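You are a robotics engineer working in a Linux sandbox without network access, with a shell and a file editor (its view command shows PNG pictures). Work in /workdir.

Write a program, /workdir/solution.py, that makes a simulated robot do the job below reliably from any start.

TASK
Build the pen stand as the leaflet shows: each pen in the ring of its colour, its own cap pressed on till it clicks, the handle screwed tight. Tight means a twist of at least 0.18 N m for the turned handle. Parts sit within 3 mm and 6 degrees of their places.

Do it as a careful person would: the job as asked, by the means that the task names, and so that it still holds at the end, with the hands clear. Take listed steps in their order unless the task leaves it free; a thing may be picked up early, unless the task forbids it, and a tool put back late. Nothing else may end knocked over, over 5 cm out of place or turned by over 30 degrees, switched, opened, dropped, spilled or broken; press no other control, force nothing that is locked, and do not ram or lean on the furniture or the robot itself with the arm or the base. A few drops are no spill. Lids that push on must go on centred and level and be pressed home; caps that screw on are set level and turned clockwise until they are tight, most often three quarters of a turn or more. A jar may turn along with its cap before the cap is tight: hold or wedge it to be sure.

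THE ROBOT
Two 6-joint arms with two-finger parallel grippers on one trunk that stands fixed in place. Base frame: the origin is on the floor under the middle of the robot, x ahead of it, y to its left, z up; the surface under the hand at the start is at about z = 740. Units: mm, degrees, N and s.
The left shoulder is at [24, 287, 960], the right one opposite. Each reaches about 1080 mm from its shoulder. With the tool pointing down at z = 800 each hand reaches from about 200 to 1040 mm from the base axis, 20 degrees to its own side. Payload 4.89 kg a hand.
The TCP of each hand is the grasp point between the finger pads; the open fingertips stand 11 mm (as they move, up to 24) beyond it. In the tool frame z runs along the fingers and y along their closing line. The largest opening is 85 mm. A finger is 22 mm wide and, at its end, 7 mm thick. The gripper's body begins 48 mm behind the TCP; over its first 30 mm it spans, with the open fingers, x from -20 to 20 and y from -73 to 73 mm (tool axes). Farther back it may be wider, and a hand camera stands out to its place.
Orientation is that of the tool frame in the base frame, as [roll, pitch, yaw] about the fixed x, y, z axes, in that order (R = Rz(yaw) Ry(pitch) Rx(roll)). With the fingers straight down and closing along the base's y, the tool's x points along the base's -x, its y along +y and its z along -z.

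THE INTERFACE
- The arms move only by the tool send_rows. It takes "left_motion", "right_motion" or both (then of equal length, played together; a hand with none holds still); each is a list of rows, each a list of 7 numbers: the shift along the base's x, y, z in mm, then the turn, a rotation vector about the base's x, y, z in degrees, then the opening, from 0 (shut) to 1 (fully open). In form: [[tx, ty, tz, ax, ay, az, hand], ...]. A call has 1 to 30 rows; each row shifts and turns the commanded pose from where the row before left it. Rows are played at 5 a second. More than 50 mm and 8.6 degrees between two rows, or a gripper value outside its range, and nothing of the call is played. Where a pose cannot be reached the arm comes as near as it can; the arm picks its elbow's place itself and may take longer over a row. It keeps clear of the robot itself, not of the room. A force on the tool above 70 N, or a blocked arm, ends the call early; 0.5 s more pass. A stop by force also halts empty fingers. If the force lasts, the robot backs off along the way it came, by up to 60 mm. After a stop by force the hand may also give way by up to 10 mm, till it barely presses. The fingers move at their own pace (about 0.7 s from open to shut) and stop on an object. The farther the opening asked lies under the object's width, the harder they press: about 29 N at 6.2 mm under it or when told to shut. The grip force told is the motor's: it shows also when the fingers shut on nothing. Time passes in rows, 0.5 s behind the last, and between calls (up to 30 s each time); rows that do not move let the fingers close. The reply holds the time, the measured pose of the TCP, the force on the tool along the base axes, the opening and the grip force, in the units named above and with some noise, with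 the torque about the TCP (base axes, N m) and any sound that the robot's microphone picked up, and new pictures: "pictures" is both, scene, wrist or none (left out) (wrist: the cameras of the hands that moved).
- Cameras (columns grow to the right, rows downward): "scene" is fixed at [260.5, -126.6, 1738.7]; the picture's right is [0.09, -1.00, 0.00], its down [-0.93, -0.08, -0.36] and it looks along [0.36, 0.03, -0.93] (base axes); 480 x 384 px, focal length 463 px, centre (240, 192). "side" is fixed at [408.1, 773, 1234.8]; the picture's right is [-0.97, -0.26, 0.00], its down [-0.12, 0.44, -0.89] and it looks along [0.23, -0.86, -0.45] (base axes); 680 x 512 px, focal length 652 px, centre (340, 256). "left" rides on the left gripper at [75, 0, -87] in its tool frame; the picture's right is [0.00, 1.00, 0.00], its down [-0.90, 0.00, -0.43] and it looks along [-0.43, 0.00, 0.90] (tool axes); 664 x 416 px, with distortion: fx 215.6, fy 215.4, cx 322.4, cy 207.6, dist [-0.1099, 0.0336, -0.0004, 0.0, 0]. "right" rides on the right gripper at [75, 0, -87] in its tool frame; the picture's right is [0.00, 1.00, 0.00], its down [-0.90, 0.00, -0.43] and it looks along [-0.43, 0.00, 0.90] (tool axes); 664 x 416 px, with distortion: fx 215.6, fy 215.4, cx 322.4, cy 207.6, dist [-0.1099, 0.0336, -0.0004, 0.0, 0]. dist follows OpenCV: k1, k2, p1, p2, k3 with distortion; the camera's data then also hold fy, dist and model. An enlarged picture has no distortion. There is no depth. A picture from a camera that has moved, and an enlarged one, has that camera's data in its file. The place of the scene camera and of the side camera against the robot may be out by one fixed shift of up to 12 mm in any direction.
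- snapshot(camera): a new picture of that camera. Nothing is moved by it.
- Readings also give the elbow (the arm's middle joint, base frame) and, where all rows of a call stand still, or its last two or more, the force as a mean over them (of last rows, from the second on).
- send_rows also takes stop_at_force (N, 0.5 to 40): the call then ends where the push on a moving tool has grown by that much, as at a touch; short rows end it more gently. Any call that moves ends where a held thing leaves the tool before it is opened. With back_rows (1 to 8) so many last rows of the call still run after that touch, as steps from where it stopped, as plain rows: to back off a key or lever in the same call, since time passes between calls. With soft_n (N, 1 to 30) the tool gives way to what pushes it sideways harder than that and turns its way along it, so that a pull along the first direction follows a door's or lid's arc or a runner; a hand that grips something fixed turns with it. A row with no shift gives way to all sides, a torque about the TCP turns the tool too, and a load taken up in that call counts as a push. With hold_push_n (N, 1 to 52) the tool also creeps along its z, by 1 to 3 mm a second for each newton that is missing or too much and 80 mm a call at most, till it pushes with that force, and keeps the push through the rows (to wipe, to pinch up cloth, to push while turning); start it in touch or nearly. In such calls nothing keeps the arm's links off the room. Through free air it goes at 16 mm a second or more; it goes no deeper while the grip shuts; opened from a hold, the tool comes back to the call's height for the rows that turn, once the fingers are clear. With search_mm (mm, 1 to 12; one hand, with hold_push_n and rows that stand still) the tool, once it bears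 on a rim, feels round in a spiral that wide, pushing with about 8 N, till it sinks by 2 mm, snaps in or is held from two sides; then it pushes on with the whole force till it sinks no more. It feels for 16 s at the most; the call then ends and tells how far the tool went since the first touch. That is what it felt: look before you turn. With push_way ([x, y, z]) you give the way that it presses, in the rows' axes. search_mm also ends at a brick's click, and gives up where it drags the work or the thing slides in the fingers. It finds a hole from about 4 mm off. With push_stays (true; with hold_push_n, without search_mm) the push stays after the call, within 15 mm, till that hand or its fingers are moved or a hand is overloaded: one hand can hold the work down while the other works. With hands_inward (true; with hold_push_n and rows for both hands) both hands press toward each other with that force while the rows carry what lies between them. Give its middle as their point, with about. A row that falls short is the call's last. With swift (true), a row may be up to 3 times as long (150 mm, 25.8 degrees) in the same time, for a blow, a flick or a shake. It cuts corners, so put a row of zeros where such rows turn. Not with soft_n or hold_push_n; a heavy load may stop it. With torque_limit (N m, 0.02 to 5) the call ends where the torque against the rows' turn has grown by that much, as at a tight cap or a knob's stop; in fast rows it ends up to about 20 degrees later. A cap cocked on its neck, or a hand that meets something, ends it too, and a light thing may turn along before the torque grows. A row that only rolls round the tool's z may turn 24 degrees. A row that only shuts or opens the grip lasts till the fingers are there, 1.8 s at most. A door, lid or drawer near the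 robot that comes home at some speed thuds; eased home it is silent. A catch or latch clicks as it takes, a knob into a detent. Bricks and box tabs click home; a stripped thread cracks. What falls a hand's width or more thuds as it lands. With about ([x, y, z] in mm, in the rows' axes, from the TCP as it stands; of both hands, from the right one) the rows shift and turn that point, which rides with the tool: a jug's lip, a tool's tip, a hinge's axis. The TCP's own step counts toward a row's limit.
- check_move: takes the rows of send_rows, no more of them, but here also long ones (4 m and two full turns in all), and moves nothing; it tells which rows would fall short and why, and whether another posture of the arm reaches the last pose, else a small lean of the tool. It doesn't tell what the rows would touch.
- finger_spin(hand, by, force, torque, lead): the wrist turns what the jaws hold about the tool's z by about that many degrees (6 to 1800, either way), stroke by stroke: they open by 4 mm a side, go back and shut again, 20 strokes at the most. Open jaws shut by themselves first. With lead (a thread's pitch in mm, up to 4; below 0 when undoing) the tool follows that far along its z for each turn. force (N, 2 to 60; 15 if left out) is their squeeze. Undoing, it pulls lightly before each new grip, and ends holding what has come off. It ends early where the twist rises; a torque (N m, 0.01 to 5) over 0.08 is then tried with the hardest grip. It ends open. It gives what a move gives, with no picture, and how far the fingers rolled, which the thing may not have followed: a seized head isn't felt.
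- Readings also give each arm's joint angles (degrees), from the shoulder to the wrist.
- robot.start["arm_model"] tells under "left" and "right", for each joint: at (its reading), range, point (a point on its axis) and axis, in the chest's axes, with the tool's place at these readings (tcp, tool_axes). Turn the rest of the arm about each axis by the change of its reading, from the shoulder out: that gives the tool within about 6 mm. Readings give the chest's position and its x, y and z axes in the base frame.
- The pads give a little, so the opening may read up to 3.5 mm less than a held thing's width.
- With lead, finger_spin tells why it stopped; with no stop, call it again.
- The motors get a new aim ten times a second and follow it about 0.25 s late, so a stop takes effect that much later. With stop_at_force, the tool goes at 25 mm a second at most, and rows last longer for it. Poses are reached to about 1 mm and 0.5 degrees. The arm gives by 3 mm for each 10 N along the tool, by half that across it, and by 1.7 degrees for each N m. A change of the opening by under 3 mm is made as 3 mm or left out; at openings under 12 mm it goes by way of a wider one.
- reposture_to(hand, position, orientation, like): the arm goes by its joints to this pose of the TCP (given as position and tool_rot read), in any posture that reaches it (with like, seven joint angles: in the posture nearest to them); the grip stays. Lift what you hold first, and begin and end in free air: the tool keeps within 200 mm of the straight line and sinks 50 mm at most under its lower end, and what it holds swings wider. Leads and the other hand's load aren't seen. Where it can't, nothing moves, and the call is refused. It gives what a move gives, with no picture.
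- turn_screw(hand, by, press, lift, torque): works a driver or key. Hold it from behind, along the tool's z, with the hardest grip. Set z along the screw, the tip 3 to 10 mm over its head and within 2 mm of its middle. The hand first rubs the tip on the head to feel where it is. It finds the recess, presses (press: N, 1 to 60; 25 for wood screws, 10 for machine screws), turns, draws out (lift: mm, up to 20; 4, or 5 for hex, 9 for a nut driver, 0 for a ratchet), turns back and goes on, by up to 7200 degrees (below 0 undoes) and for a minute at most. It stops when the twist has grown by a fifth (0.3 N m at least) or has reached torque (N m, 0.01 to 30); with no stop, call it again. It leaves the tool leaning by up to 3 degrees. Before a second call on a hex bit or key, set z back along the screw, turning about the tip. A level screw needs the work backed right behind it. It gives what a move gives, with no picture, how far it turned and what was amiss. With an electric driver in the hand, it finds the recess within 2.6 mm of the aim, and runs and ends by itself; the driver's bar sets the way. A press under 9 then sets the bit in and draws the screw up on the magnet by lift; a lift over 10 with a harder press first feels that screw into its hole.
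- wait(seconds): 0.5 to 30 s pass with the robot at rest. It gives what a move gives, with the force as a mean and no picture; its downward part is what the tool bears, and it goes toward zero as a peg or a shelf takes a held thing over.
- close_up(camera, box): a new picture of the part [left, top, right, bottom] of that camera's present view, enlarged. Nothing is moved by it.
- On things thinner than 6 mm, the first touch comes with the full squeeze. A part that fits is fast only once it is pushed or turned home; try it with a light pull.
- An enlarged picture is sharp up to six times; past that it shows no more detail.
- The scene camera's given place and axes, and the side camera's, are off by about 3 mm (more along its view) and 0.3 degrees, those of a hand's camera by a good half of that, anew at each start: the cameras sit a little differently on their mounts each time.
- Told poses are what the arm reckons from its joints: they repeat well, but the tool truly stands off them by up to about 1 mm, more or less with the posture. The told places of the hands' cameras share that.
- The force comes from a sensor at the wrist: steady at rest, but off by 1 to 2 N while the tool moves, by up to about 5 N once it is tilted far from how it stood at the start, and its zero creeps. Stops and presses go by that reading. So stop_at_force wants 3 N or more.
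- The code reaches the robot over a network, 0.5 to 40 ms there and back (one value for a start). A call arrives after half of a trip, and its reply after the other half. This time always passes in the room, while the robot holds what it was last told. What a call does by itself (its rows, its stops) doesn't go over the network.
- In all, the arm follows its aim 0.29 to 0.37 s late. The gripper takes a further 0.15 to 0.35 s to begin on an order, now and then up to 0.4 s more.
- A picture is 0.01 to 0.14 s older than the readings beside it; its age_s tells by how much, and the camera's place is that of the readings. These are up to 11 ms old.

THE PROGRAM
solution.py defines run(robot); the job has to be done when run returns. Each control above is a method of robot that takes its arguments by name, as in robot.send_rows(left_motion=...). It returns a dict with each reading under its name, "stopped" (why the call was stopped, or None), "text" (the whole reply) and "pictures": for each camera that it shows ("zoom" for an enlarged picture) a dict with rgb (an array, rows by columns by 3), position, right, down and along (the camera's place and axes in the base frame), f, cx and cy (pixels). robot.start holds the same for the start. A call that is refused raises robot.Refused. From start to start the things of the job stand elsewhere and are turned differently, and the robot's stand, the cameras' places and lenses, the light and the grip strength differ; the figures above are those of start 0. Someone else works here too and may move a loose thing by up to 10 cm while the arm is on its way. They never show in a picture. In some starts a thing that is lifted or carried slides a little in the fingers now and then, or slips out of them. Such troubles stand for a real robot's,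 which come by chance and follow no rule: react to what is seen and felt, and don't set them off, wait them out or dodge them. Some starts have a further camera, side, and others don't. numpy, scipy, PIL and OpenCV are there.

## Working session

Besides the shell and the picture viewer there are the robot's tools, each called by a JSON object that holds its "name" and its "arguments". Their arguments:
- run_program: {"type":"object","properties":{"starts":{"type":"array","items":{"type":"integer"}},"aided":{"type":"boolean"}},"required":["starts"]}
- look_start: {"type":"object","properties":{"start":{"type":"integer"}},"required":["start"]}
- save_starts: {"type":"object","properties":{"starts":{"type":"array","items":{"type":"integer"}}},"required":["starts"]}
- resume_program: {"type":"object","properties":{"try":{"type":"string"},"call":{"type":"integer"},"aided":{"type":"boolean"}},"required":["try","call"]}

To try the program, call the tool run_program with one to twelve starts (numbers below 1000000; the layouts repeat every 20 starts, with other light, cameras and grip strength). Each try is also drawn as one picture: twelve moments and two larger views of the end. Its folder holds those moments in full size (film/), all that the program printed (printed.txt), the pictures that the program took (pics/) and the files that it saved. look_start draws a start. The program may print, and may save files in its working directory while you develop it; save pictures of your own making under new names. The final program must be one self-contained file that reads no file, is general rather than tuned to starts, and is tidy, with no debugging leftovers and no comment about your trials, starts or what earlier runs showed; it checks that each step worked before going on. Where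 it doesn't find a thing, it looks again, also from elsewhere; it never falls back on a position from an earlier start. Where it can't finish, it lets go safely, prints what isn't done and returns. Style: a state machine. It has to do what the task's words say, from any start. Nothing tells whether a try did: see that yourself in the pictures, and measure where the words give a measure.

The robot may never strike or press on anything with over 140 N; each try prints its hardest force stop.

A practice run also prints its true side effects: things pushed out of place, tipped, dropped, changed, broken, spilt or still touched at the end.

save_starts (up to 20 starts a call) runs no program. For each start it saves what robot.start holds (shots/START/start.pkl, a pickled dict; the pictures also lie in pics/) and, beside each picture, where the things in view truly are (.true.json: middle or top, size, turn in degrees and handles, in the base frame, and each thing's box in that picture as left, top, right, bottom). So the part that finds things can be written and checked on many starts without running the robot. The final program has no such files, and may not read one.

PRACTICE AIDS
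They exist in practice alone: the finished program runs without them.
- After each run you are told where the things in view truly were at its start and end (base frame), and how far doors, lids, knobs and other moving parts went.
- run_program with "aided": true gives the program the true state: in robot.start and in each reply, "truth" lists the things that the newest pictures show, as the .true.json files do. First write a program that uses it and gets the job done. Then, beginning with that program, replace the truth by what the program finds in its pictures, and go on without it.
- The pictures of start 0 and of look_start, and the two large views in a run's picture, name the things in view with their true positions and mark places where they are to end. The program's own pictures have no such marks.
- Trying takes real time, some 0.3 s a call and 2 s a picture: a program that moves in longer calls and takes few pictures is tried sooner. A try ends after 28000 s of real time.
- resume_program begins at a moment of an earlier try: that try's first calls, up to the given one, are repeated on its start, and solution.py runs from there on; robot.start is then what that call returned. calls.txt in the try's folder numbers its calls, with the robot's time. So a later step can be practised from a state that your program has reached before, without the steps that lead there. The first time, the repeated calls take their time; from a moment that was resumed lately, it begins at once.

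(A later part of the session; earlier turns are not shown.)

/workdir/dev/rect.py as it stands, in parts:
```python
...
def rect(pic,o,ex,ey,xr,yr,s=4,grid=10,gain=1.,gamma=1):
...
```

```bash
cd /workdir; ls; ls dev runs; cat dev/lib.py; cat dev/mont.py dev/rect.py dev/last.sh
```

```text
dev
pics
runs
shots
solution.py
start0
v
dev:
__pycache__
last.sh
lib.py
mont.py
rect.py
t.py
x0.npy

runs:
002_start1
003_start0
004_start0
005_start0
005_start23
006_start0
007_start0
008_start0
009_start0
010_start0
011_start0
012_start0
013_start0
014_start0
import numpy as np, cv2, pickle, time
from scipy.spatial.transform import Rotation as Rot
def unit(v):
    v=np.asarray(v,float); return v/np.linalg.norm(v)
def rotv(v): return Rot.from_rotvec(np.asarray(v,float),degrees=True).as_matrix()
def down(yaw=0.):  # yaw 0: start orientation
    return rotv([0,0,yaw])@np.diag([-1.,1,-1])
def frame(z,x):
    z=unit(z); x=unit(np.asarray(x,float)-z*np.dot(x,z)); return np.column_stack([x,np.cross(z,x),z])
class Rig:
    def __init__(s,robot):
        s.r=robot; s.last=dict(robot.start); s.open={'left':1.,'right':1.}; s.log=[]
    def call(s,name,**k):
        t=time.time()
        r=getattr(s.r,name)(**k); s.last.update({a:b for a,b in r.items() if a!='pictures'}); s.dt=time.time()-t
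        return r
    def pose(s,h):
        return np.array(s.last[h+'_position'],float),Rot.from_euler('xyz',s.last[h+'_tool_rot'],degrees=True).as_matrix()
    def rows(s,h,p,R=None,op=None,step=45.,turn=8.,n=1):
        p0,R0=s.pose(h)
        if R is None: R=R0
        if op is not None: s.open[h]=op
        d=np.asarray(p,float)-p0; w=Rot.from_matrix(R@R0.T).as_rotvec(degrees=True)
        n=max(n,int(np.ceil(np.linalg.norm(d)/step)),int(np.ceil(np.linalg.norm(w)/turn)))
        return [[*map(float,d/n),*map(float,w/n),s.open[h]] for _ in range(n)]
    def move(s,h,p,R=None,op=None,step=45.,turn=8.,n=1,still=0,**k):
        rows=s.rows(h,p,R,op,step,turn,n)+[[0,0,0,0,0,0,s.open[h]]]*still
        for i in range(0,len(rows),30):
            r=s.call('send_rows',**{h+'_motion':rows[i:i+30]},**k)
            if r['stopped']: print('STOP',r['stopped']); break
        return r
    def grip(s,h,op,n=1):
        s.open[h]=op
        return s.call('send_rows',**{h+'_motion':[[0,0,0,0,0,0,op]]*n})
    def show(s,h,tag=''):
        L=s.last; print(tag,'t',L['t'],L[h+'_position'],L[h+'_tool_rot'],'F',L[h+'_force'],'T',L[h+'_torque'],'w',L[h+'_grip_width'],L[h+'_finger_force'],'q',L[h+'_joint angles'],'dt %.1f'%s.dt)
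    def snap(s,cam,box=None,tag=''):
        if box is None: r=s.call('snapshot',camera=cam); pic=r['pictures'][cam]
        else: r=s.call('close_up',camera=cam,box=[int(round(b)) for b in box]); pic=r['pictures']['zoom']
        s.log.append(dict(cam=cam,box=box,tag=tag,pic=pic,state={k:v for k,v in s.last.items() if k not in('pictures','text','arm_model')}))
        return pic
    def zoom(s,cam,P,z,tag=''):
        if cam in('left','right'):
            p,R=s.pose(cam); st=s.r.start['pictures'][cam]
            c=dict(st); c['position']=p+R@[75,0,-87]; c['right']=R@[0,1,0]; c['down']=R@[-.903,0,-.43]; c['along']=R@[-.43,0,.903]
        else: c=s.r.start['pictures'][cam]
        u=Cam(c).project(np.array([P],float))[0]; H,W=c['rgb'].shape[:2]
        w,h=W/z/2,H/z/2
        u=np.clip(u,[w,h],[W-w,H-h])
        return s.snap(cam,[u[0]-w,u[1]-h,u[0]+w,u[1]+h],tag)
    def save(s): pickle.dump(s.log,open('log.pkl','wb'))
class Cam:
    def __init__(s,pic):
        s.rgb=pic.get('rgb'); s.p=np.array(pic['position'],float)
        s.R=Rot.from_matrix(np.column_stack([pic['right'],pic['down'],pic['along']])).as_matrix()
        s.K=np.array([[pic['f'],0,pic['cx']],[0,pic.get('fy',pic['f']),pic['cy']],[0,0,1.]])
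        s.dist=np.array(pic.get('dist',np.zeros(5)),float)
    def project(s,P):
        q=(np.asarray(P,float)-s.p)@s.R; x=q[...,0]/q[...,2]; y=q[...,1]/q[...,2]
        k1,k2,p1,p2,k3=s.dist; r2=x*x+y*y; g=1+r2*(k1+r2*(k2+r2*k3))
        xd=x*g+2*p1*x*y+p2*(r2+2*x*x); yd=y*g+p1*(r2+2*y*y)+2*p2*x*y
        return np.stack([s.K[0,0]*xd+s.K[0,2],s.K[1,1]*yd+s.K[1,2]],-1)
    def rays(s,uv):
        n=cv2.undistortPointsIter(np.asarray(uv,float).reshape(-1,1,2),s.K,s.dist,None,None,(3,30,1e-9)).reshape(-1,2)
        d=np.column_stack([n,np.ones(len(n))])@s.R.T
        return d/np.linalg.norm(d,axis=1,keepdims=True)
    def on(s,uv,z):
        d=s.rays(uv); return s.p+d*((z-s.p[2])/d[:,2])[:,None]
_log=None
def log(*a):
    global _log
    if _log is None: _log=open('dev.txt','w')
    print(*a,file=_log,flush=True)
def _show(s,h,tag=''):
    L=s.last; log(tag,h[0],'t',L['t'],L[h+'_position'],L[h+'_tool_rot'],'F',L[h+'_force'],'T',L[h+'_torque'],'w',L[h+'_grip_width'],L[h+'_finger_force'],'q7',L[h+'_joint angles'][6],'dt %.1f'%s.dt, *extra(L['text']))
def extra(t):
    return [l for l in t.split('\n') if not l.startswith(('t:','left_','right_','chest','left joints','right joints','pictures','truth'))]
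Rig.show=_show
def _fine(s,h,p,R,tol=.25,n=3,verbose=False,**k):
    for i in range(n):
        s.move(h,p,R,still=1,**k); q,Q=s.pose(h); e=q-p; a=Rot.from_matrix(Q@R.T).as_rotvec(degrees=True)
        if verbose: log('   fine',np.round(e,2),np.round(a,2))
        if np.linalg.norm(e)<tol and np.linalg.norm(a)<.2: break
Rig.fine=_fine
def _tr(s,name):
    for t in s.last.get('truth',[]):
        if t['name']==name: return t
Rig.truth=_tr
def _land(s,h,p,R,**k):
    p=np.array(p,float)
    s.move(h,p+R@[0,0,-6],R); return s.move(h,p,R,n=2,**k)
Rig.land=_land
def ring(B,k): 
    a=np.radians(180+k*360/7); return B+50*np.array([np.cos(a),np.sin(a),0])
NAMES='red orange yellow green blue purple pink'.split()
def _both(s,a,b,**k):
    ra=s.rows('left',*a); rb=s.rows('right',*b); n=max(len(ra),len(rb))
    ra=s.rows('left',*a,n=n); rb=s.rows('right',*b,n=n)
    for i in range(0,n,30): r=s.call('send_rows',left_motion=ra[i:i+30],right_motion=rb[i:i+30],**k)
    return r
Rig.both=_both

def swing_twist(R):
    z=R[:,2]; ax=np.cross([0,0,-1.],z); s=np.linalg.norm(ax)
    sw=ax/s*np.degrees(np.arctan2(s,-z[2])) if s>1e-9 else np.zeros(3)
    x=rotv(-sw)@R[:,0]
    return sw,np.degrees(np.arctan2(-x[1],-x[0]))
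def _rows(s,h,p,R=None,op=None,step=45.,turn=8.,n=1):
    p0,R0=s.pose(h)
    if R is None: R=R0
    if op is not None: s.open[h]=op
    d=np.asarray(p,float)-p0
    s0,y0=swing_twist(R0); s1,y1=swing_twist(R)
    q=s.last[h+'_joint angles']; sg=1 if h=='left' else -1
    dy=(y1-y0+180)%360-180
    if q[6]+sg*dy>180: dy-=360*sg
    if q[6]+sg*dy<-180: dy+=360*sg
    n=max(n,int(np.ceil(np.linalg.norm(d)/step)),int(np.ceil((np.linalg.norm(s1-s0)+abs(dy))/turn)))
    Rs=[rotv(s0+(s1-s0)*t)@down(y0+dy*t) for t in np.linspace(0,1,n+1)]
    return [[*map(float,d/n),*map(float,Rot.from_matrix(b@a.T).as_rotvec(degrees=True)),s.open[h]] for a,b in zip(Rs,Rs[1:])]
Rig.rows=_rows
import sys,pickle,cv2,numpy as np
def mont(ims,cols,out,w=664,h=416,tags=None):
    o=[]
    for k,i in enumerate(ims):
        sc=min(w/i.shape[1],h/i.shape[0]); j=cv2.resize(i,None,fx=sc,fy=sc,interpolation=cv2.INTER_AREA)
        c=np.zeros((h,w,3),np.uint8); c[:j.shape[0],:j.shape[1]]=j[:h,:w]
        if tags: cv2.putText(c,str(tags[k]),(4,16),0,.5,(255,255,255),1)
        o.append(c)
    o+=[o[0]*0]*(-len(o)%cols)
    cv2.imwrite(out,np.vstack([np.hstack(o[i:i+cols]) for i in range(0,len(o),cols)])[:,:,::-1])
if __name__=='__main__':
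    L=pickle.load(open(sys.argv[1]+'/log.pkl','rb'))
    idx=eval(sys.argv[2]) if len(sys.argv)>2 else range(len(L))
    cols=int(sys.argv[3]) if len(sys.argv)>3 else 3
    w=int(sys.argv[4]) if len(sys.argv)>4 else 664
    mont([L[i]['pic']['rgb'] for i in idx],cols,'/workdir/v/a.png',w,int(w*416/664),tags=[f"{i} {L[i]['tag']}" for i in idx])
import sys; sys.path.insert(0,'/workdir/dev')
from lib import *
def rect(pic,o,ex,ey,xr,yr,s=4,grid=10,gain=1.,gamma=1):
    c=Cam(pic) if isinstance(pic,dict) else pic
    xs=np.arange(xr[0]*s,xr[1]*s)/s; ys=np.arange(yr[1]*s,yr[0]*s,-1)/s
    P=np.array(o,float)+xs[None,:,None]*np.array(ex,float)+ys[:,None,None]*np.array(ey,float)
    uv=c.project(P).astype(np.float32)
    im=cv2.remap(c.rgb,uv[...,0]-.5,uv[...,1]-.5,cv2.INTER_LINEAR)
    im=np.clip(255*(im/255.*gain)**gamma,0,255).astype(np.uint8)
    if grid:
        o2=im.copy()
        for x in range(int(np.ceil(xr[0]/grid))*grid,xr[1],grid):
            cv2.line(o2,(int((x-xr[0])*s),0),(int((x-xr[0])*s),len(ys)),(255,255,255),1)
        for y in range(int(np.ceil(yr[0]/grid))*grid,yr[1],grid):
            cv2.line(o2,(0,int((yr[1]-y)*s)),(len(xs),int((yr[1]-y)*s)),(255,255,255),1)
        im=cv2.addWeighted(im,.75,o2,.25,0)
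        for x in range(int(np.ceil(xr[0]/grid/2))*grid*2,xr[1],grid*2): cv2.putText(im,str(x),(int((x-xr[0])*s)+1,10),0,.35,(255,255,0),1)
        for y in range(int(np.ceil(yr[0]/grid))*grid,yr[1],grid): cv2.putText(im,str(y),(0,int((yr[1]-y)*s)-1),0,.35,(255,255,0),1)
    return im
def side(ims,out='/workdir/v/a.png'):
    h=max(i.shape[0] for i in ims)
    cv2.imwrite(out,np.hstack([np.pad(i,((0,h-i.shape[0]),(0,4),(0,0))) for i in ims])[:,:,::-1])
d=$(ls -d /workdir/runs/* | tail -1); echo $d; sed 's/stopped in row [0-9]* (\(left\|right\) hand): the force on the tool changed.*got/STOPF/; s/.size.: \[[^]]*\],//g' $d/dev.txt | cut -c1-500; tail -1 $d/calls.txt
```

View /workdir/start0/pics/000_scene.png

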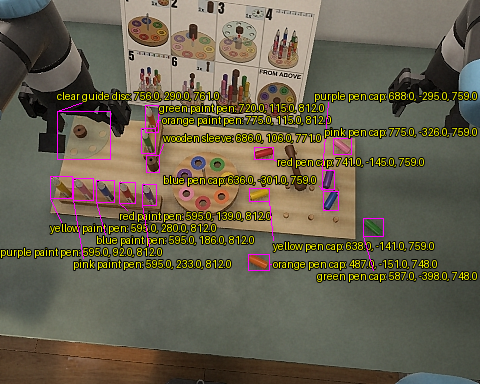

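```bash
cd /workdir; cat > dev/t.py <<'E'
import json,numpy as np,glob,pickle
for S in range(20):
    T={}
    for f in glob.glob(f'shots/{S}/pics/*.true.json'):
        j=json.load(open(f))
        L=j if isinstance(j,list) else j.get('things',j)
        for t in L: T[t['name']]=t
    if S==0: print(list(T.values())[:3])
    key=[k for k in ('middle','centre','center','position') if k in T['purple paint pen']][0]
    B=np.array(T['purple paint pen'][key])[:2]+[55,-112]
    st=pickle.load(open(f'shots/{S}/start.pkl','rb'))
    s=f'{S:2d} B{B.astype(int).tolist()} {"side" if "side" in st["pictures"] else ""} '
    for n,t in sorted(T.items()):
        if 'paint' in n: continue
        p=np.array(t[key]); 
        s+=f'{n.replace("clear guide ","").replace("wooden ","")[:3]}({p[0]-B[0]:.0f},{p[1]-B[1]:.0f},{p[2]:.0f}'+(f',t{t.get("tilt",0):.0f}' if ('cap' in n and abs(t.get("tilt",90)-90)>2) or ('cap' not in n and t.get('tilt',0)>2) else '')+') '
    print(s)
E
python dev/t.py
```

```text
[{'name': 'wooden sleeve', 'centre': [686.0, 106.0, 771.0], 'size': [24.0, 23.0, 40.0], 'yaw': 100.0, 'tilt': 0, 'foot_top_z': [751.0, 791.0], 'box': [302, 186, 314, 203]}, {'name': 'clear guide disc', 'centre': [756.0, 290.0, 761.0], 'size': [132.0, 132.0, 21.0], 'yaw': 4.0, 'tilt': 0, 'foot_top_z': [751.0, 772.0], 'box': [362, 193, 418, 244]}, {'name': 'red paint pen', 'centre': [595.0, 139.0, 812.0], 'size': [16.0, 16.0, 122.0], 'yaw': -90.0, 'tilt': 0, 'foot_top_z': [751.0, 873.0], 'box': [320, 146, 330, 164]}]
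 0 B[650, -20] side blu(-14,-281,759) dis(106,310,761) gre(-63,-378,748) ora(-163,-131,748) pin(125,-306,759) pur(38,-275,759) red(91,-125,759) sle(36,126,771) yel(-12,-121,759) 
 1 B[650, 30] side blu(102,27,759) dis(99,325,761) gre(-124,-324,748) ora(-6,-129,759) pin(66,-246,759) pur(30,-245,759) red(101,-338,759) sle(-118,-192,751,t90) yel(67,-141,759) 
 2 B[600, 30] side blu(-7,-114,759) dis(106,242,761) gre(-36,-298,759) ora(-69,-146,759) pin(83,-142,759) pur(49,-337,759) red(149,-259,759) sle(30,-201,771) yel(-128,-240,748) 
 3 B[550, 80] side blu(178,-239,748) dis(102,294,761) gre(-111,-329,755,t72) ora(18,-328,759) pin(-73,-139,759) pur(112,-187,759) red(-104,-224,756,t114) sle(105,-257,771) yel(150,-263,759) 
 4 B[550, 80] side blu(87,-307,759) dis(115,299,761) gre(-85,-350,756,t68) ora(124,-320,759) pin(-115,-226,748) pur(108,-157,759) red(-85,-264,759) sle(109,9,771) yel(61,-112,759) 
 5 B[650, 80] side blu(-44,-143,759) dis(132,304,761) gre(-148,-363,748) ora(107,-34,759) pin(168,-261,748) pur(82,-294,759) red(-108,-24,755,t71) sle(39,173,771) yel(75,-99,759) 
 6 B[550, -70] side blu(114,-135,759) dis(157,314,761,t10) gre(-116,-368,748) ora(63,-99,759) pin(-10,-179,759) pur(130,-245,759) red(106,-91,759) sle(-75,-218,771) yel(50,-267,759) 
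 7 B[600, 80] side blu(124,-284,759) dis(54,253,761) gre(-93,-305,759) ora(94,-115,759) pin(-10,116,759) pur(69,-335,759) red(48,-106,759) sle(112,49,771) yel(112,-171,759) 
 8 B[600, -20] side blu(-22,-228,759) dis(73,308,761) gre(-114,-363,748) ora(114,-148,759) pin(103,73,759) pur(-20,-123,759) red(71,-169,759) sle(94,-311,771) yel(72,-253,759) 
 9 B[600, 30] side blu(61,-190,759) dis(75,331,761) gre(-87,-273,759) ora(103,10,759) pin(-45,-112,759) pur(-17,-325,759) red(48,-321,759) sle(100,-120,771) yel(-33,-221,759) 
10 B[650, 80] side blu(150,-239,759) dis(99,313,761) gre(-113,-379,748) ora(60,-222,759) pin(78,169,759) pur(-29,-122,759) red(-42,-258,759) sle(90,-321,771) yel(-120,-279,748) 
11 B[650, 80] side blu(113,-306,759) dis(127,329,761) gre(-37,-380,748) ora(-28,-223,759) pin(64,-138,759) pur(100,-166,759) red(-150,-235,748) sle(9,-337,771) yel(-93,-117,759) 
12 B[550, 80] side blu(126,-301,759) dis(72,280,761) gre(-127,-278,748) ora(25,-100,759) pin(-42,-122,759) pur(-28,-250,759) red(65,-245,759) sle(-86,-221,771) yel(-131,-154,748) 
13 B[550, 80] side blu(94,-210,759) dis(84,290,761) gre(-57,-386,748) ora(59,-327,759) pin(88,-160,759) pur(-95,-227,759) red(41,-195,759) sle(-4,-178,771) yel(148,-248,759) 
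14 B[700, 80] side blu(-106,-251,756,t68) dis(93,257,761) gre(-60,-393,748) ora(-167,-5,748) pin(-132,153,748) pur(217,-229,748) red(15,100,759) sle(22,-312,771) yel(109,8,759) 
15 B[650, 80] side blu(55,-219,759) dis(148,328,761) gre(-94,-361,754,t74) ora(-7,-326,759) pin(-4,205,759) pur(84,-336,759) red(24,146,759) sle(-120,-134,751,t90) yel(90,-137,759) 
16 B[600, 30] side blu(-102,-223,757,t117) dis(150,314,761) gre(-126,-294,748) ora(-95,-150,759) pin(-166,-11,748) pur(76,-314,759) red(4,-249,760) sle(-8,-115,771) yel(87,-111,759) 
17 B[600, 30] side blu(64,-308,759) dis(136,317,761) gre(-36,-283,759) ora(64,-218,759) pin(19,-225,759) pur(-64,-172,760) red(-17,-135,759) sle(100,-59,771) yel(27,-285,759) 
18 B[600, -20] side blu(84,-235,759) dis(58,315,761) gre(-123,-326,748) ora(91,-332,759) pin(-108,140,755,t71) pur(2,-281,759) red(-20,122,759) sle(-119,-240,751,t90) yel(179,-269,748) 
19 B[550, 30] side blu(18,-318,759) dis(55,262,761) gre(-114,-272,754,t75) ora(-28,-200,759) pin(94,-248,759) pur(-48,-103,759) red(-9,-152,759) sle(73,-143,771) yel(47,-277,759) 
```

```bash
cd /workdir; cat > dev/t.py <<'E'
import sys; sys.path.insert(0,'dev')
from rect import *
import json,glob
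def truth(S):
    T={}
    for f in glob.glob(f'shots/{S}/pics/*.true.json'):
        j=json.load(open(f)); L=j if isinstance(j,list) else j.get('things',j)
        for t in L: T[t['name']]=t
    return T
ims=[]
for S in [1,5,7,10,14,15,16,18]:
    T=truth(S); B=np.array(T['purple paint pen']['centre'])[:2]+[55,-112]
    st=pickle.load(open(f'shots/{S}/start.pkl','rb'))
    im=rect(st['pictures']['scene'],[B[0],B[1],755],[0,-1,0],[1,0,0],(-420,450),(-200,260),s=1,grid=0)
    cv2.putText(im,str(S),(4,20),0,.7,(255,255,255),2)
    ims.append(im)
cv2.imwrite('v/a.png',np.vstack([np.hstack(ims[i:i+2]) for i in range(0,8,2)])[:,:,::-1])
E
python dev/t.py
```

```text
(no output)
```

View /workdir/v/a.png

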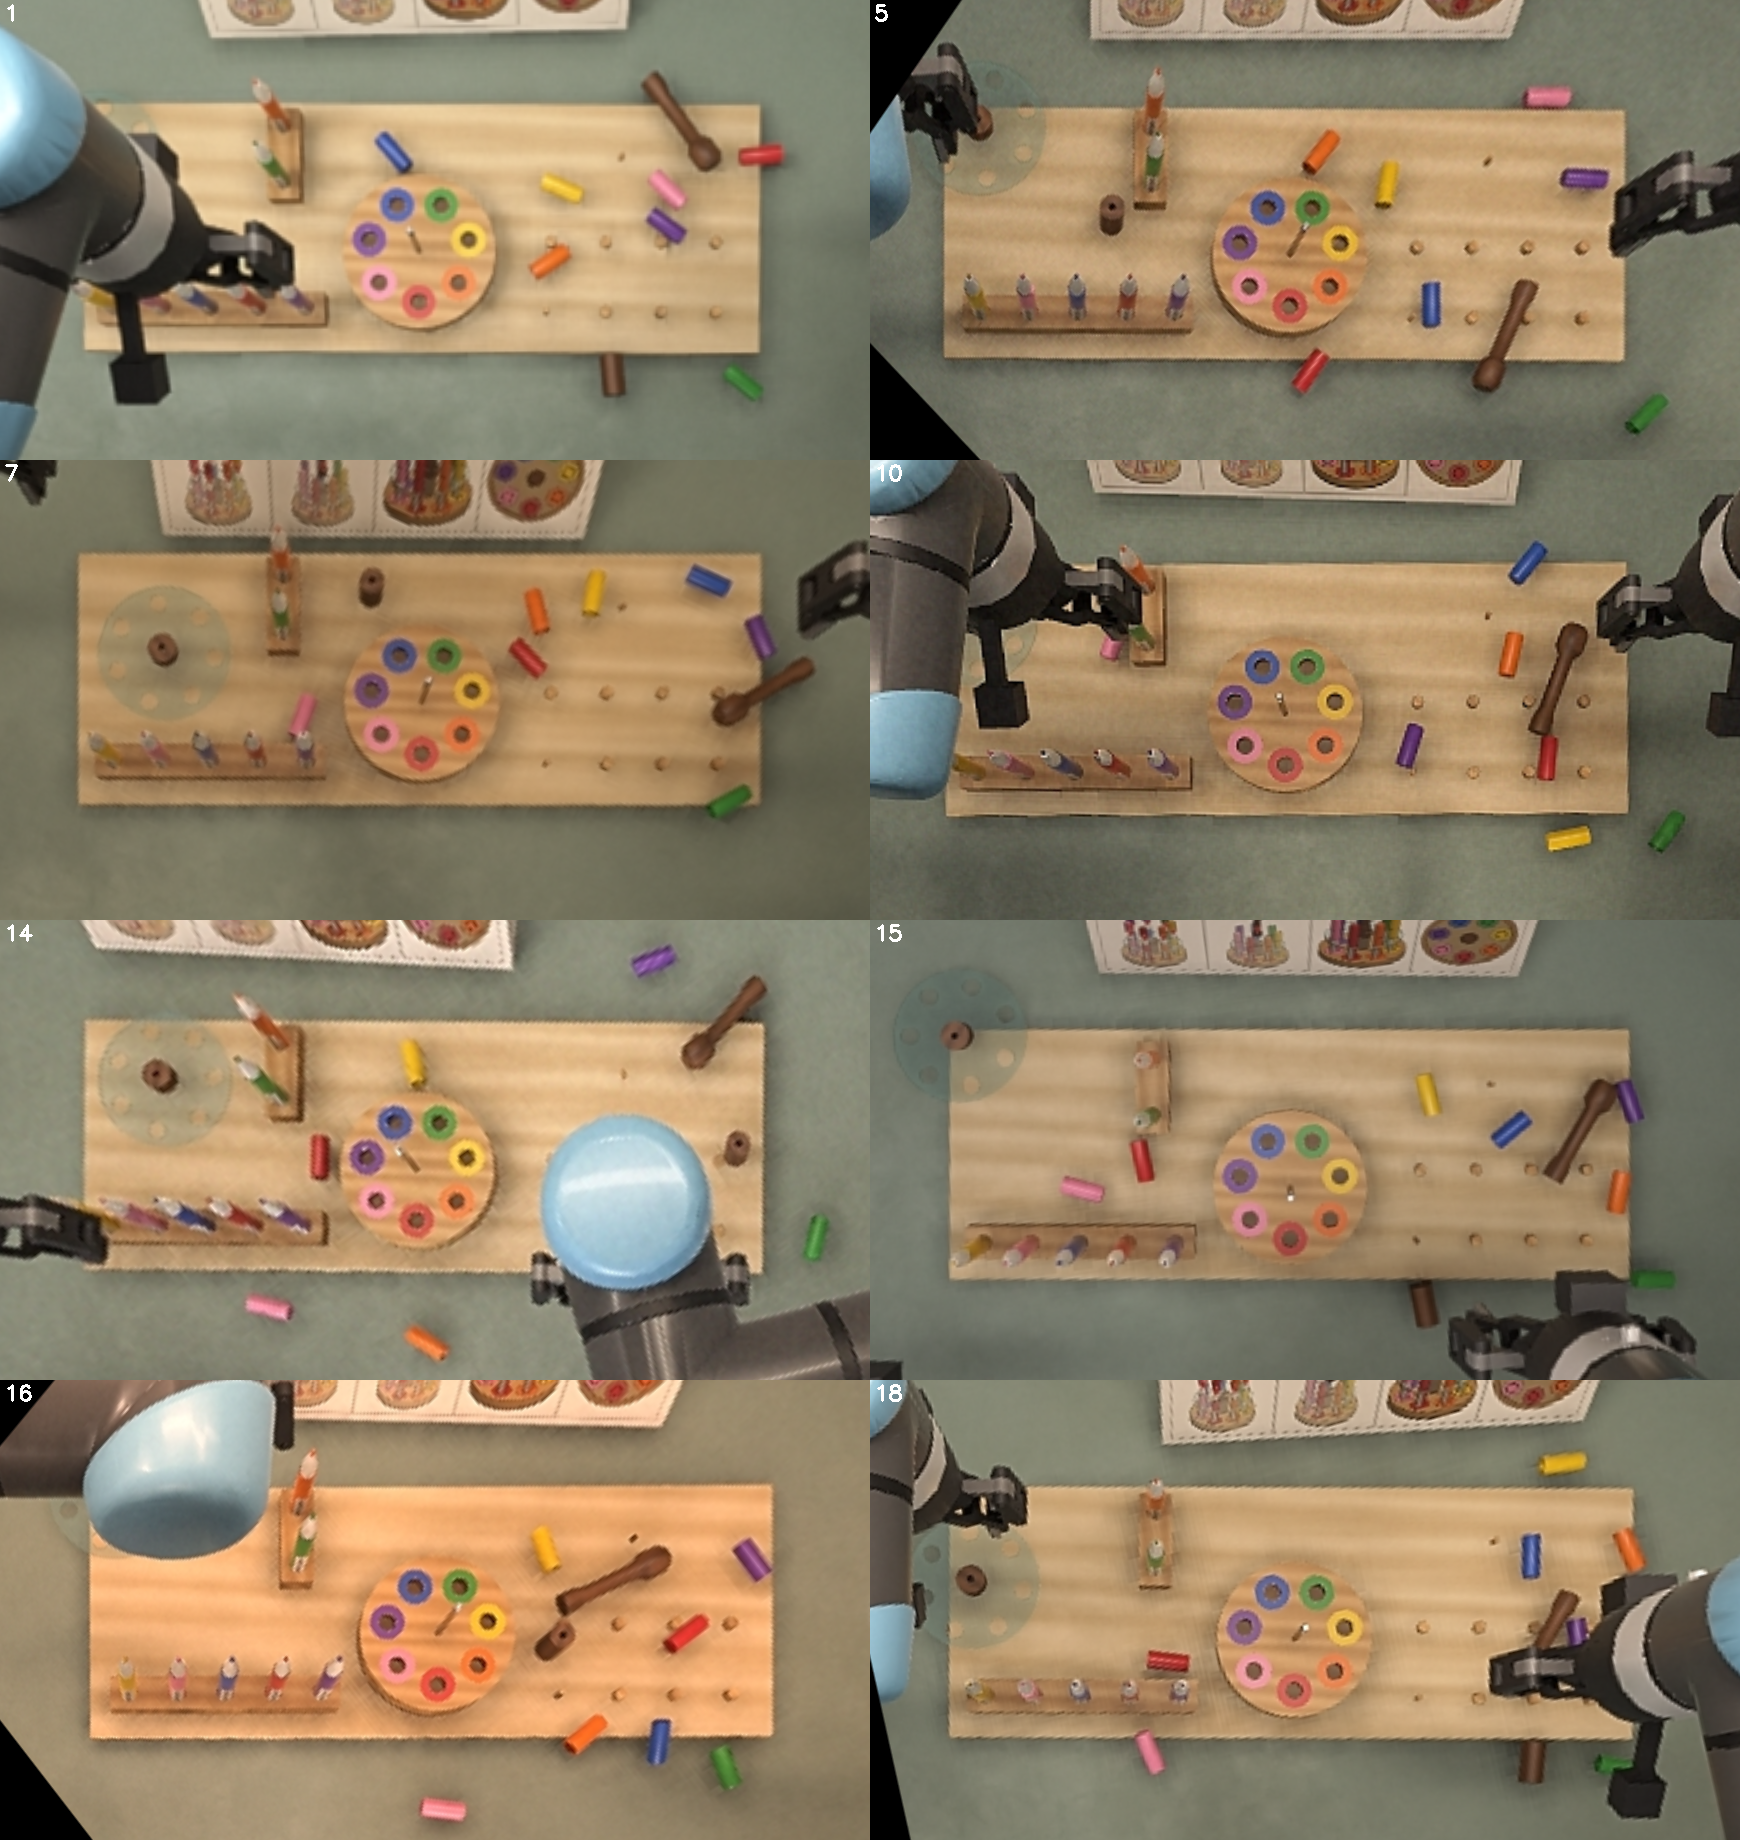

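```bash
cd /workdir; python - <<'E'
import pickle,numpy as np
st=pickle.load(open('shots/0/start.pkl','rb'))
m=st['arm_model']
for k,v in m['left'].items(): print(k,v)
print(st['pictures']['left'].keys())
print([k for k in st.keys()])
for S in range(20):
    st=pickle.load(open(f'shots/{S}/start.pkl','rb')); c=st['pictures']['scene']; l=st['pictures']['left']
    print(S,np.round(c['position']),np.round(c['along'],2),round(c['f']),'|',st['left_position'],st['right_position'],st['chest position'],round(l['f']),l['rgb'].shape[:2])
E
cat solution.py | head -40
```

```text
at [15.26, 13.75, 0.0, 80.95, 94.71, 89.99, 15.26]
range [[-170.0, 170.0], [-95.0, 112.0], [0.0, 0.0], [2.0, 164.0], [-66.0, 273.0], [-170.0, 170.0], [-175.0, 175.0]]
point [[60.0, 420.0, 0.0], [23.7, 286.9, 0.0], [23.7, 286.9, 0.0], [155.6, 386.7, 412.8], [532.5, 283.8, 380.7], [499.1, 161.3, 380.7], [595.6, 135.0, 280.7]]
axis [[0.0, 0.0, -1.0], [0.2632, 0.9648, 0.0], [0.0, 0.0, 0.0], [0.2632, 0.9648, 0.0], [-0.2632, -0.9648, 0.0], [0.9648, -0.2632, 0.0002], [-0.0002, 0.0002, 1.0]]
slides [False, False, False, False, False, False, False]
tcp [595.6, 135.0, 138.7]
tool_axes [[-1.0, -0.0001, -0.0002], [-0.0001, 1.0, -0.0002], [0.0002, -0.0002, -1.0]]
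dict_keys(['position', 'right', 'down', 'along', 'f', 'cx', 'cy', 'fy', 'dist', 'model', 'age_s', 'rgb'])
['stopped', 'text', 't', 'left_position', 'left_tool_rot', 'left_force', 'left_torque', 'left_grip_width', 'left_finger_force', 'left_joint angles', 'left_elbow', 'right_position', 'right_tool_rot', 'right_force', 'right_torque', 'right_grip_width', 'right_finger_force', 'right_joint angles', 'right_elbow', 'chest position', 'chest axes', 'pictures', 'arm_model']
0 [ 260. -127. 1739.] [ 0.36  0.03 -0.93] 463 | [595.6, 135.1, 1098.7] [688.8, -400.8, 1069.7] [0.0, -0.2, 960.2] 216 (416, 664)
1 [ 379.  -94. 1796.] [ 0.19  0.   -0.98] 434 | [543.2, 137.9, 1099.7] [679.3, -393.5, 1051.2] [-0.0, -0.0, 960.1] 216 (416, 664)
2 [ 319.  167. 1701.] [ 0.3  -0.24 -0.92] 440 | [630.5, 270.3, 1101.1] [596.0, -248.6, 1043.5] [0.1, -0.2, 960.0] 216 (416, 664)
3 [ 436. -116. 1810.] [ 0.06  0.09 -0.99] 364 | [529.5, 185.3, 1015.8] [641.4, -332.9, 1104.9] [0.1, -0.2, 960.2] 216 (416, 664)
4 [ 316. -212. 1764.] [ 0.21  0.17 -0.96] 349 | [546.3, 280.4, 1096.3] [650.0, -322.6, 1058.8] [0.1, -0.0, 959.9] 216 (416, 664)
5 [ 293.  276. 1735.] [ 0.28 -0.3  -0.91] 457 | [616.0, 419.2, 1067.9] [546.9, -121.9, 1086.4] [0.2, -0.0, 959.9] 216 (416, 664)
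6 [ 356. -127. 1843.] [ 0.14 -0.05 -0.99] 467 | [558.2, 50.6, 1094.2] [537.0, -354.6, 999.6] [0.1, 0.1, 960.1] 216 (416, 664)
7 [ 326.  170. 1773.] [ 0.28 -0.13 -0.95] 390 | [680.4, 427.6, 1037.3] [569.2, -201.7, 1082.1] [-0.1, -0.1, 960.0] 216 (416, 664)
8 [ 333.  -59. 1838.] [ 0.24 -0.09 -0.97] 447 | [529.0, 184.9, 998.6] [615.1, -345.5, 1070.0] [-0.1, -0.0, 959.9] 216 (416, 664)
9 [ 381. -111. 1781.] [ 0.18  0.06 -0.98] 368 | [537.3, 160.1, 1091.0] [529.2, -312.6, 1061.1] [-0.0, -0.1, 960.0] 216 (416, 664)
10 [ 423.    4. 1800.] [ 0.2  -0.   -0.98] 476 | [653.9, 226.5, 1048.1] [652.4, -234.3, 1017.9] [-0.0, 0.0, 959.9] 216 (416, 664)
11 [ 294.  -73. 1774.] [ 0.32  0.04 -0.95] 469 | [544.8, 258.2, 1015.6] [643.3, -357.1, 1028.4] [-0.0, 0.1, 959.9] 216 (416, 664)
12 [ 101.   72. 1742.] [ 0.4  -0.02 -0.92] 499 | [606.5, 267.0, 1000.6] [695.4, -288.1, 1036.4] [-0.2, -0.1, 960.1] 216 (416, 664)
13 [  96.  178. 2103.] [ 0.34 -0.16 -0.93] 528 | [551.9, 291.1, 1000.1] [528.9, -185.2, 1067.1] [0.0, -0.1, 960.2] 216 (416, 664)
14 [ 434. -166. 1762.] [ 0.23  0.16 -0.96] 336 | [562.6, 266.9, 1079.6] [540.7, -148.0, 1028.7] [-0.0, 0.2, 960.2] 216 (416, 664)
15 [ 783.   89. 1823.] [-0.21 -0.03 -0.98] 444 | [536.7, 343.7, 1061.9] [597.2, -93.8, 1082.3] [-0.0, -0.1, 960.0] 216 (416, 664)
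16 [ 261.  292. 1734.] [ 0.26 -0.34 -0.91] 449 | [605.5, 289.1, 1084.0] [509.8, -233.5, 1073.4] [-0.1, 0.2, 960.1] 216 (416, 664)
17 [ 396.  -73. 1798.] [ 0.15  0.05 -0.99] 435 | [535.7, 164.1, 1049.8] [629.6, -319.5, 1017.3] [0.0, 0.1, 959.9] 216 (416, 664)
18 [ 437.  123. 1838.] [ 0.04 -0.2  -0.98] 422 | [649.6, 281.9, 1021.9] [528.7, -186.0, 1043.5] [-0.0, 0.2, 960.1] 216 (416, 664)
19 [ 238.   64. 1776.] [ 0.32 -0.15 -0.93] 512 | [517.7, 215.3, 1064.8] [645.6, -346.5, 1041.2] [0.2, 0.0, 959.9] 216 (416, 664)
import sys,pickle; sys.path.insert(0,'/workdir/dev')
from lib import *
def run(robot):
    g=Rig(robot); g.open['left']=0
    def tr():
        g.snap('right'); log('   ',[(g.truth(n+' paint pen') or {}).get(k) for n in ('green','red') for k in ('centre','yaw')])
    g.call('send_rows',left_motion=[[0,0,0,0,0,-15,0]]*10,hold_push_n=8,torque_limit=.1); g.show('left','turn'); tr()
    for k in range(2):
        r=g.call('finger_spin',hand='left',by=1800,force=20,torque=.24,lead=1.); g.show('left','spin'); tr()
    p,R=g.pose('left')
    g.grip('left',0); g.show('left','grip')
    for k in range(8):
        r=g.call('send_rows',left_motion=[[0,0,0,0,0,-1,0]]+[[0]*7]*2); log(k,r['left_joint angles'][6],r['left_torque'][2],r['left_position'][2],r['left_force'][2],extra(r['text']))
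    tr()
```

View /workdir/shots/7/pics/000_side.png

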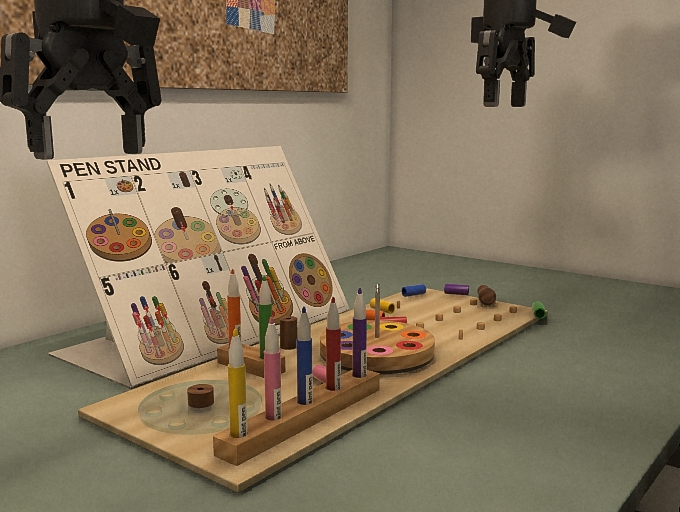

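```bash
cd /workdir; df -h . | tail -1; du -sh runs; ls runs/010_start0; ls runs/010_start0/pics | head -8; f=$(ls runs/010_start0/pics/*zoom*.json | head -1); cat $f; head -5 runs/010_start0/calls.txt; which gcc pyflakes flake8 black pylint; python -c "import numba" 
```

```text
/dev/vda        252G  1.7G   80G   3% /
199M	runs
calls.txt
dev.txt
film
film.png
pics
printed.txt
solution.py
154_scene.json
154_scene.png
162_zoom.json
162_zoom.png
168_zoom.json
168_zoom.png
171_zoom.json
171_zoom.png
{"position": [780.9, -197.2, 1017.5], "right": [0.2866, -0.958, 0.0041], "down": [-0.8627, -0.2562, 0.4359], "along": [-0.4165, -0.1284, -0.9], "f": 611.0, "cx": 331.6, "cy": 80.7, "age_s": 0.02}1 1.3 s send_rows
2 4.6 s send_rows
3 6.3 s send_rows
4 7.6 s send_rows
5 8.7 s send_rowswhich: no gcc in (/usr/local/sbin:/usr/local/bin:/usr/sbin:/usr/bin:/sbin:/bin)
which: no pyflakes in (/usr/local/sbin:/usr/local/bin:/usr/sbin:/usr/bin:/sbin:/bin)
which: no flake8 in (/usr/local/sbin:/usr/local/bin:/usr/sbin:/usr/bin:/sbin:/bin)
which: no black in (/usr/local/sbin:/usr/local/bin:/usr/sbin:/usr/bin:/sbin:/bin)
which: no pylint in (/usr/local/sbin:/usr/local/bin:/usr/sbin:/usr/bin:/sbin:/bin)
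Traceback (most recent call last):
  File "<string>", line 1, in <module>
    import numba
ModuleNotFoundError: No module named 'numba'
```

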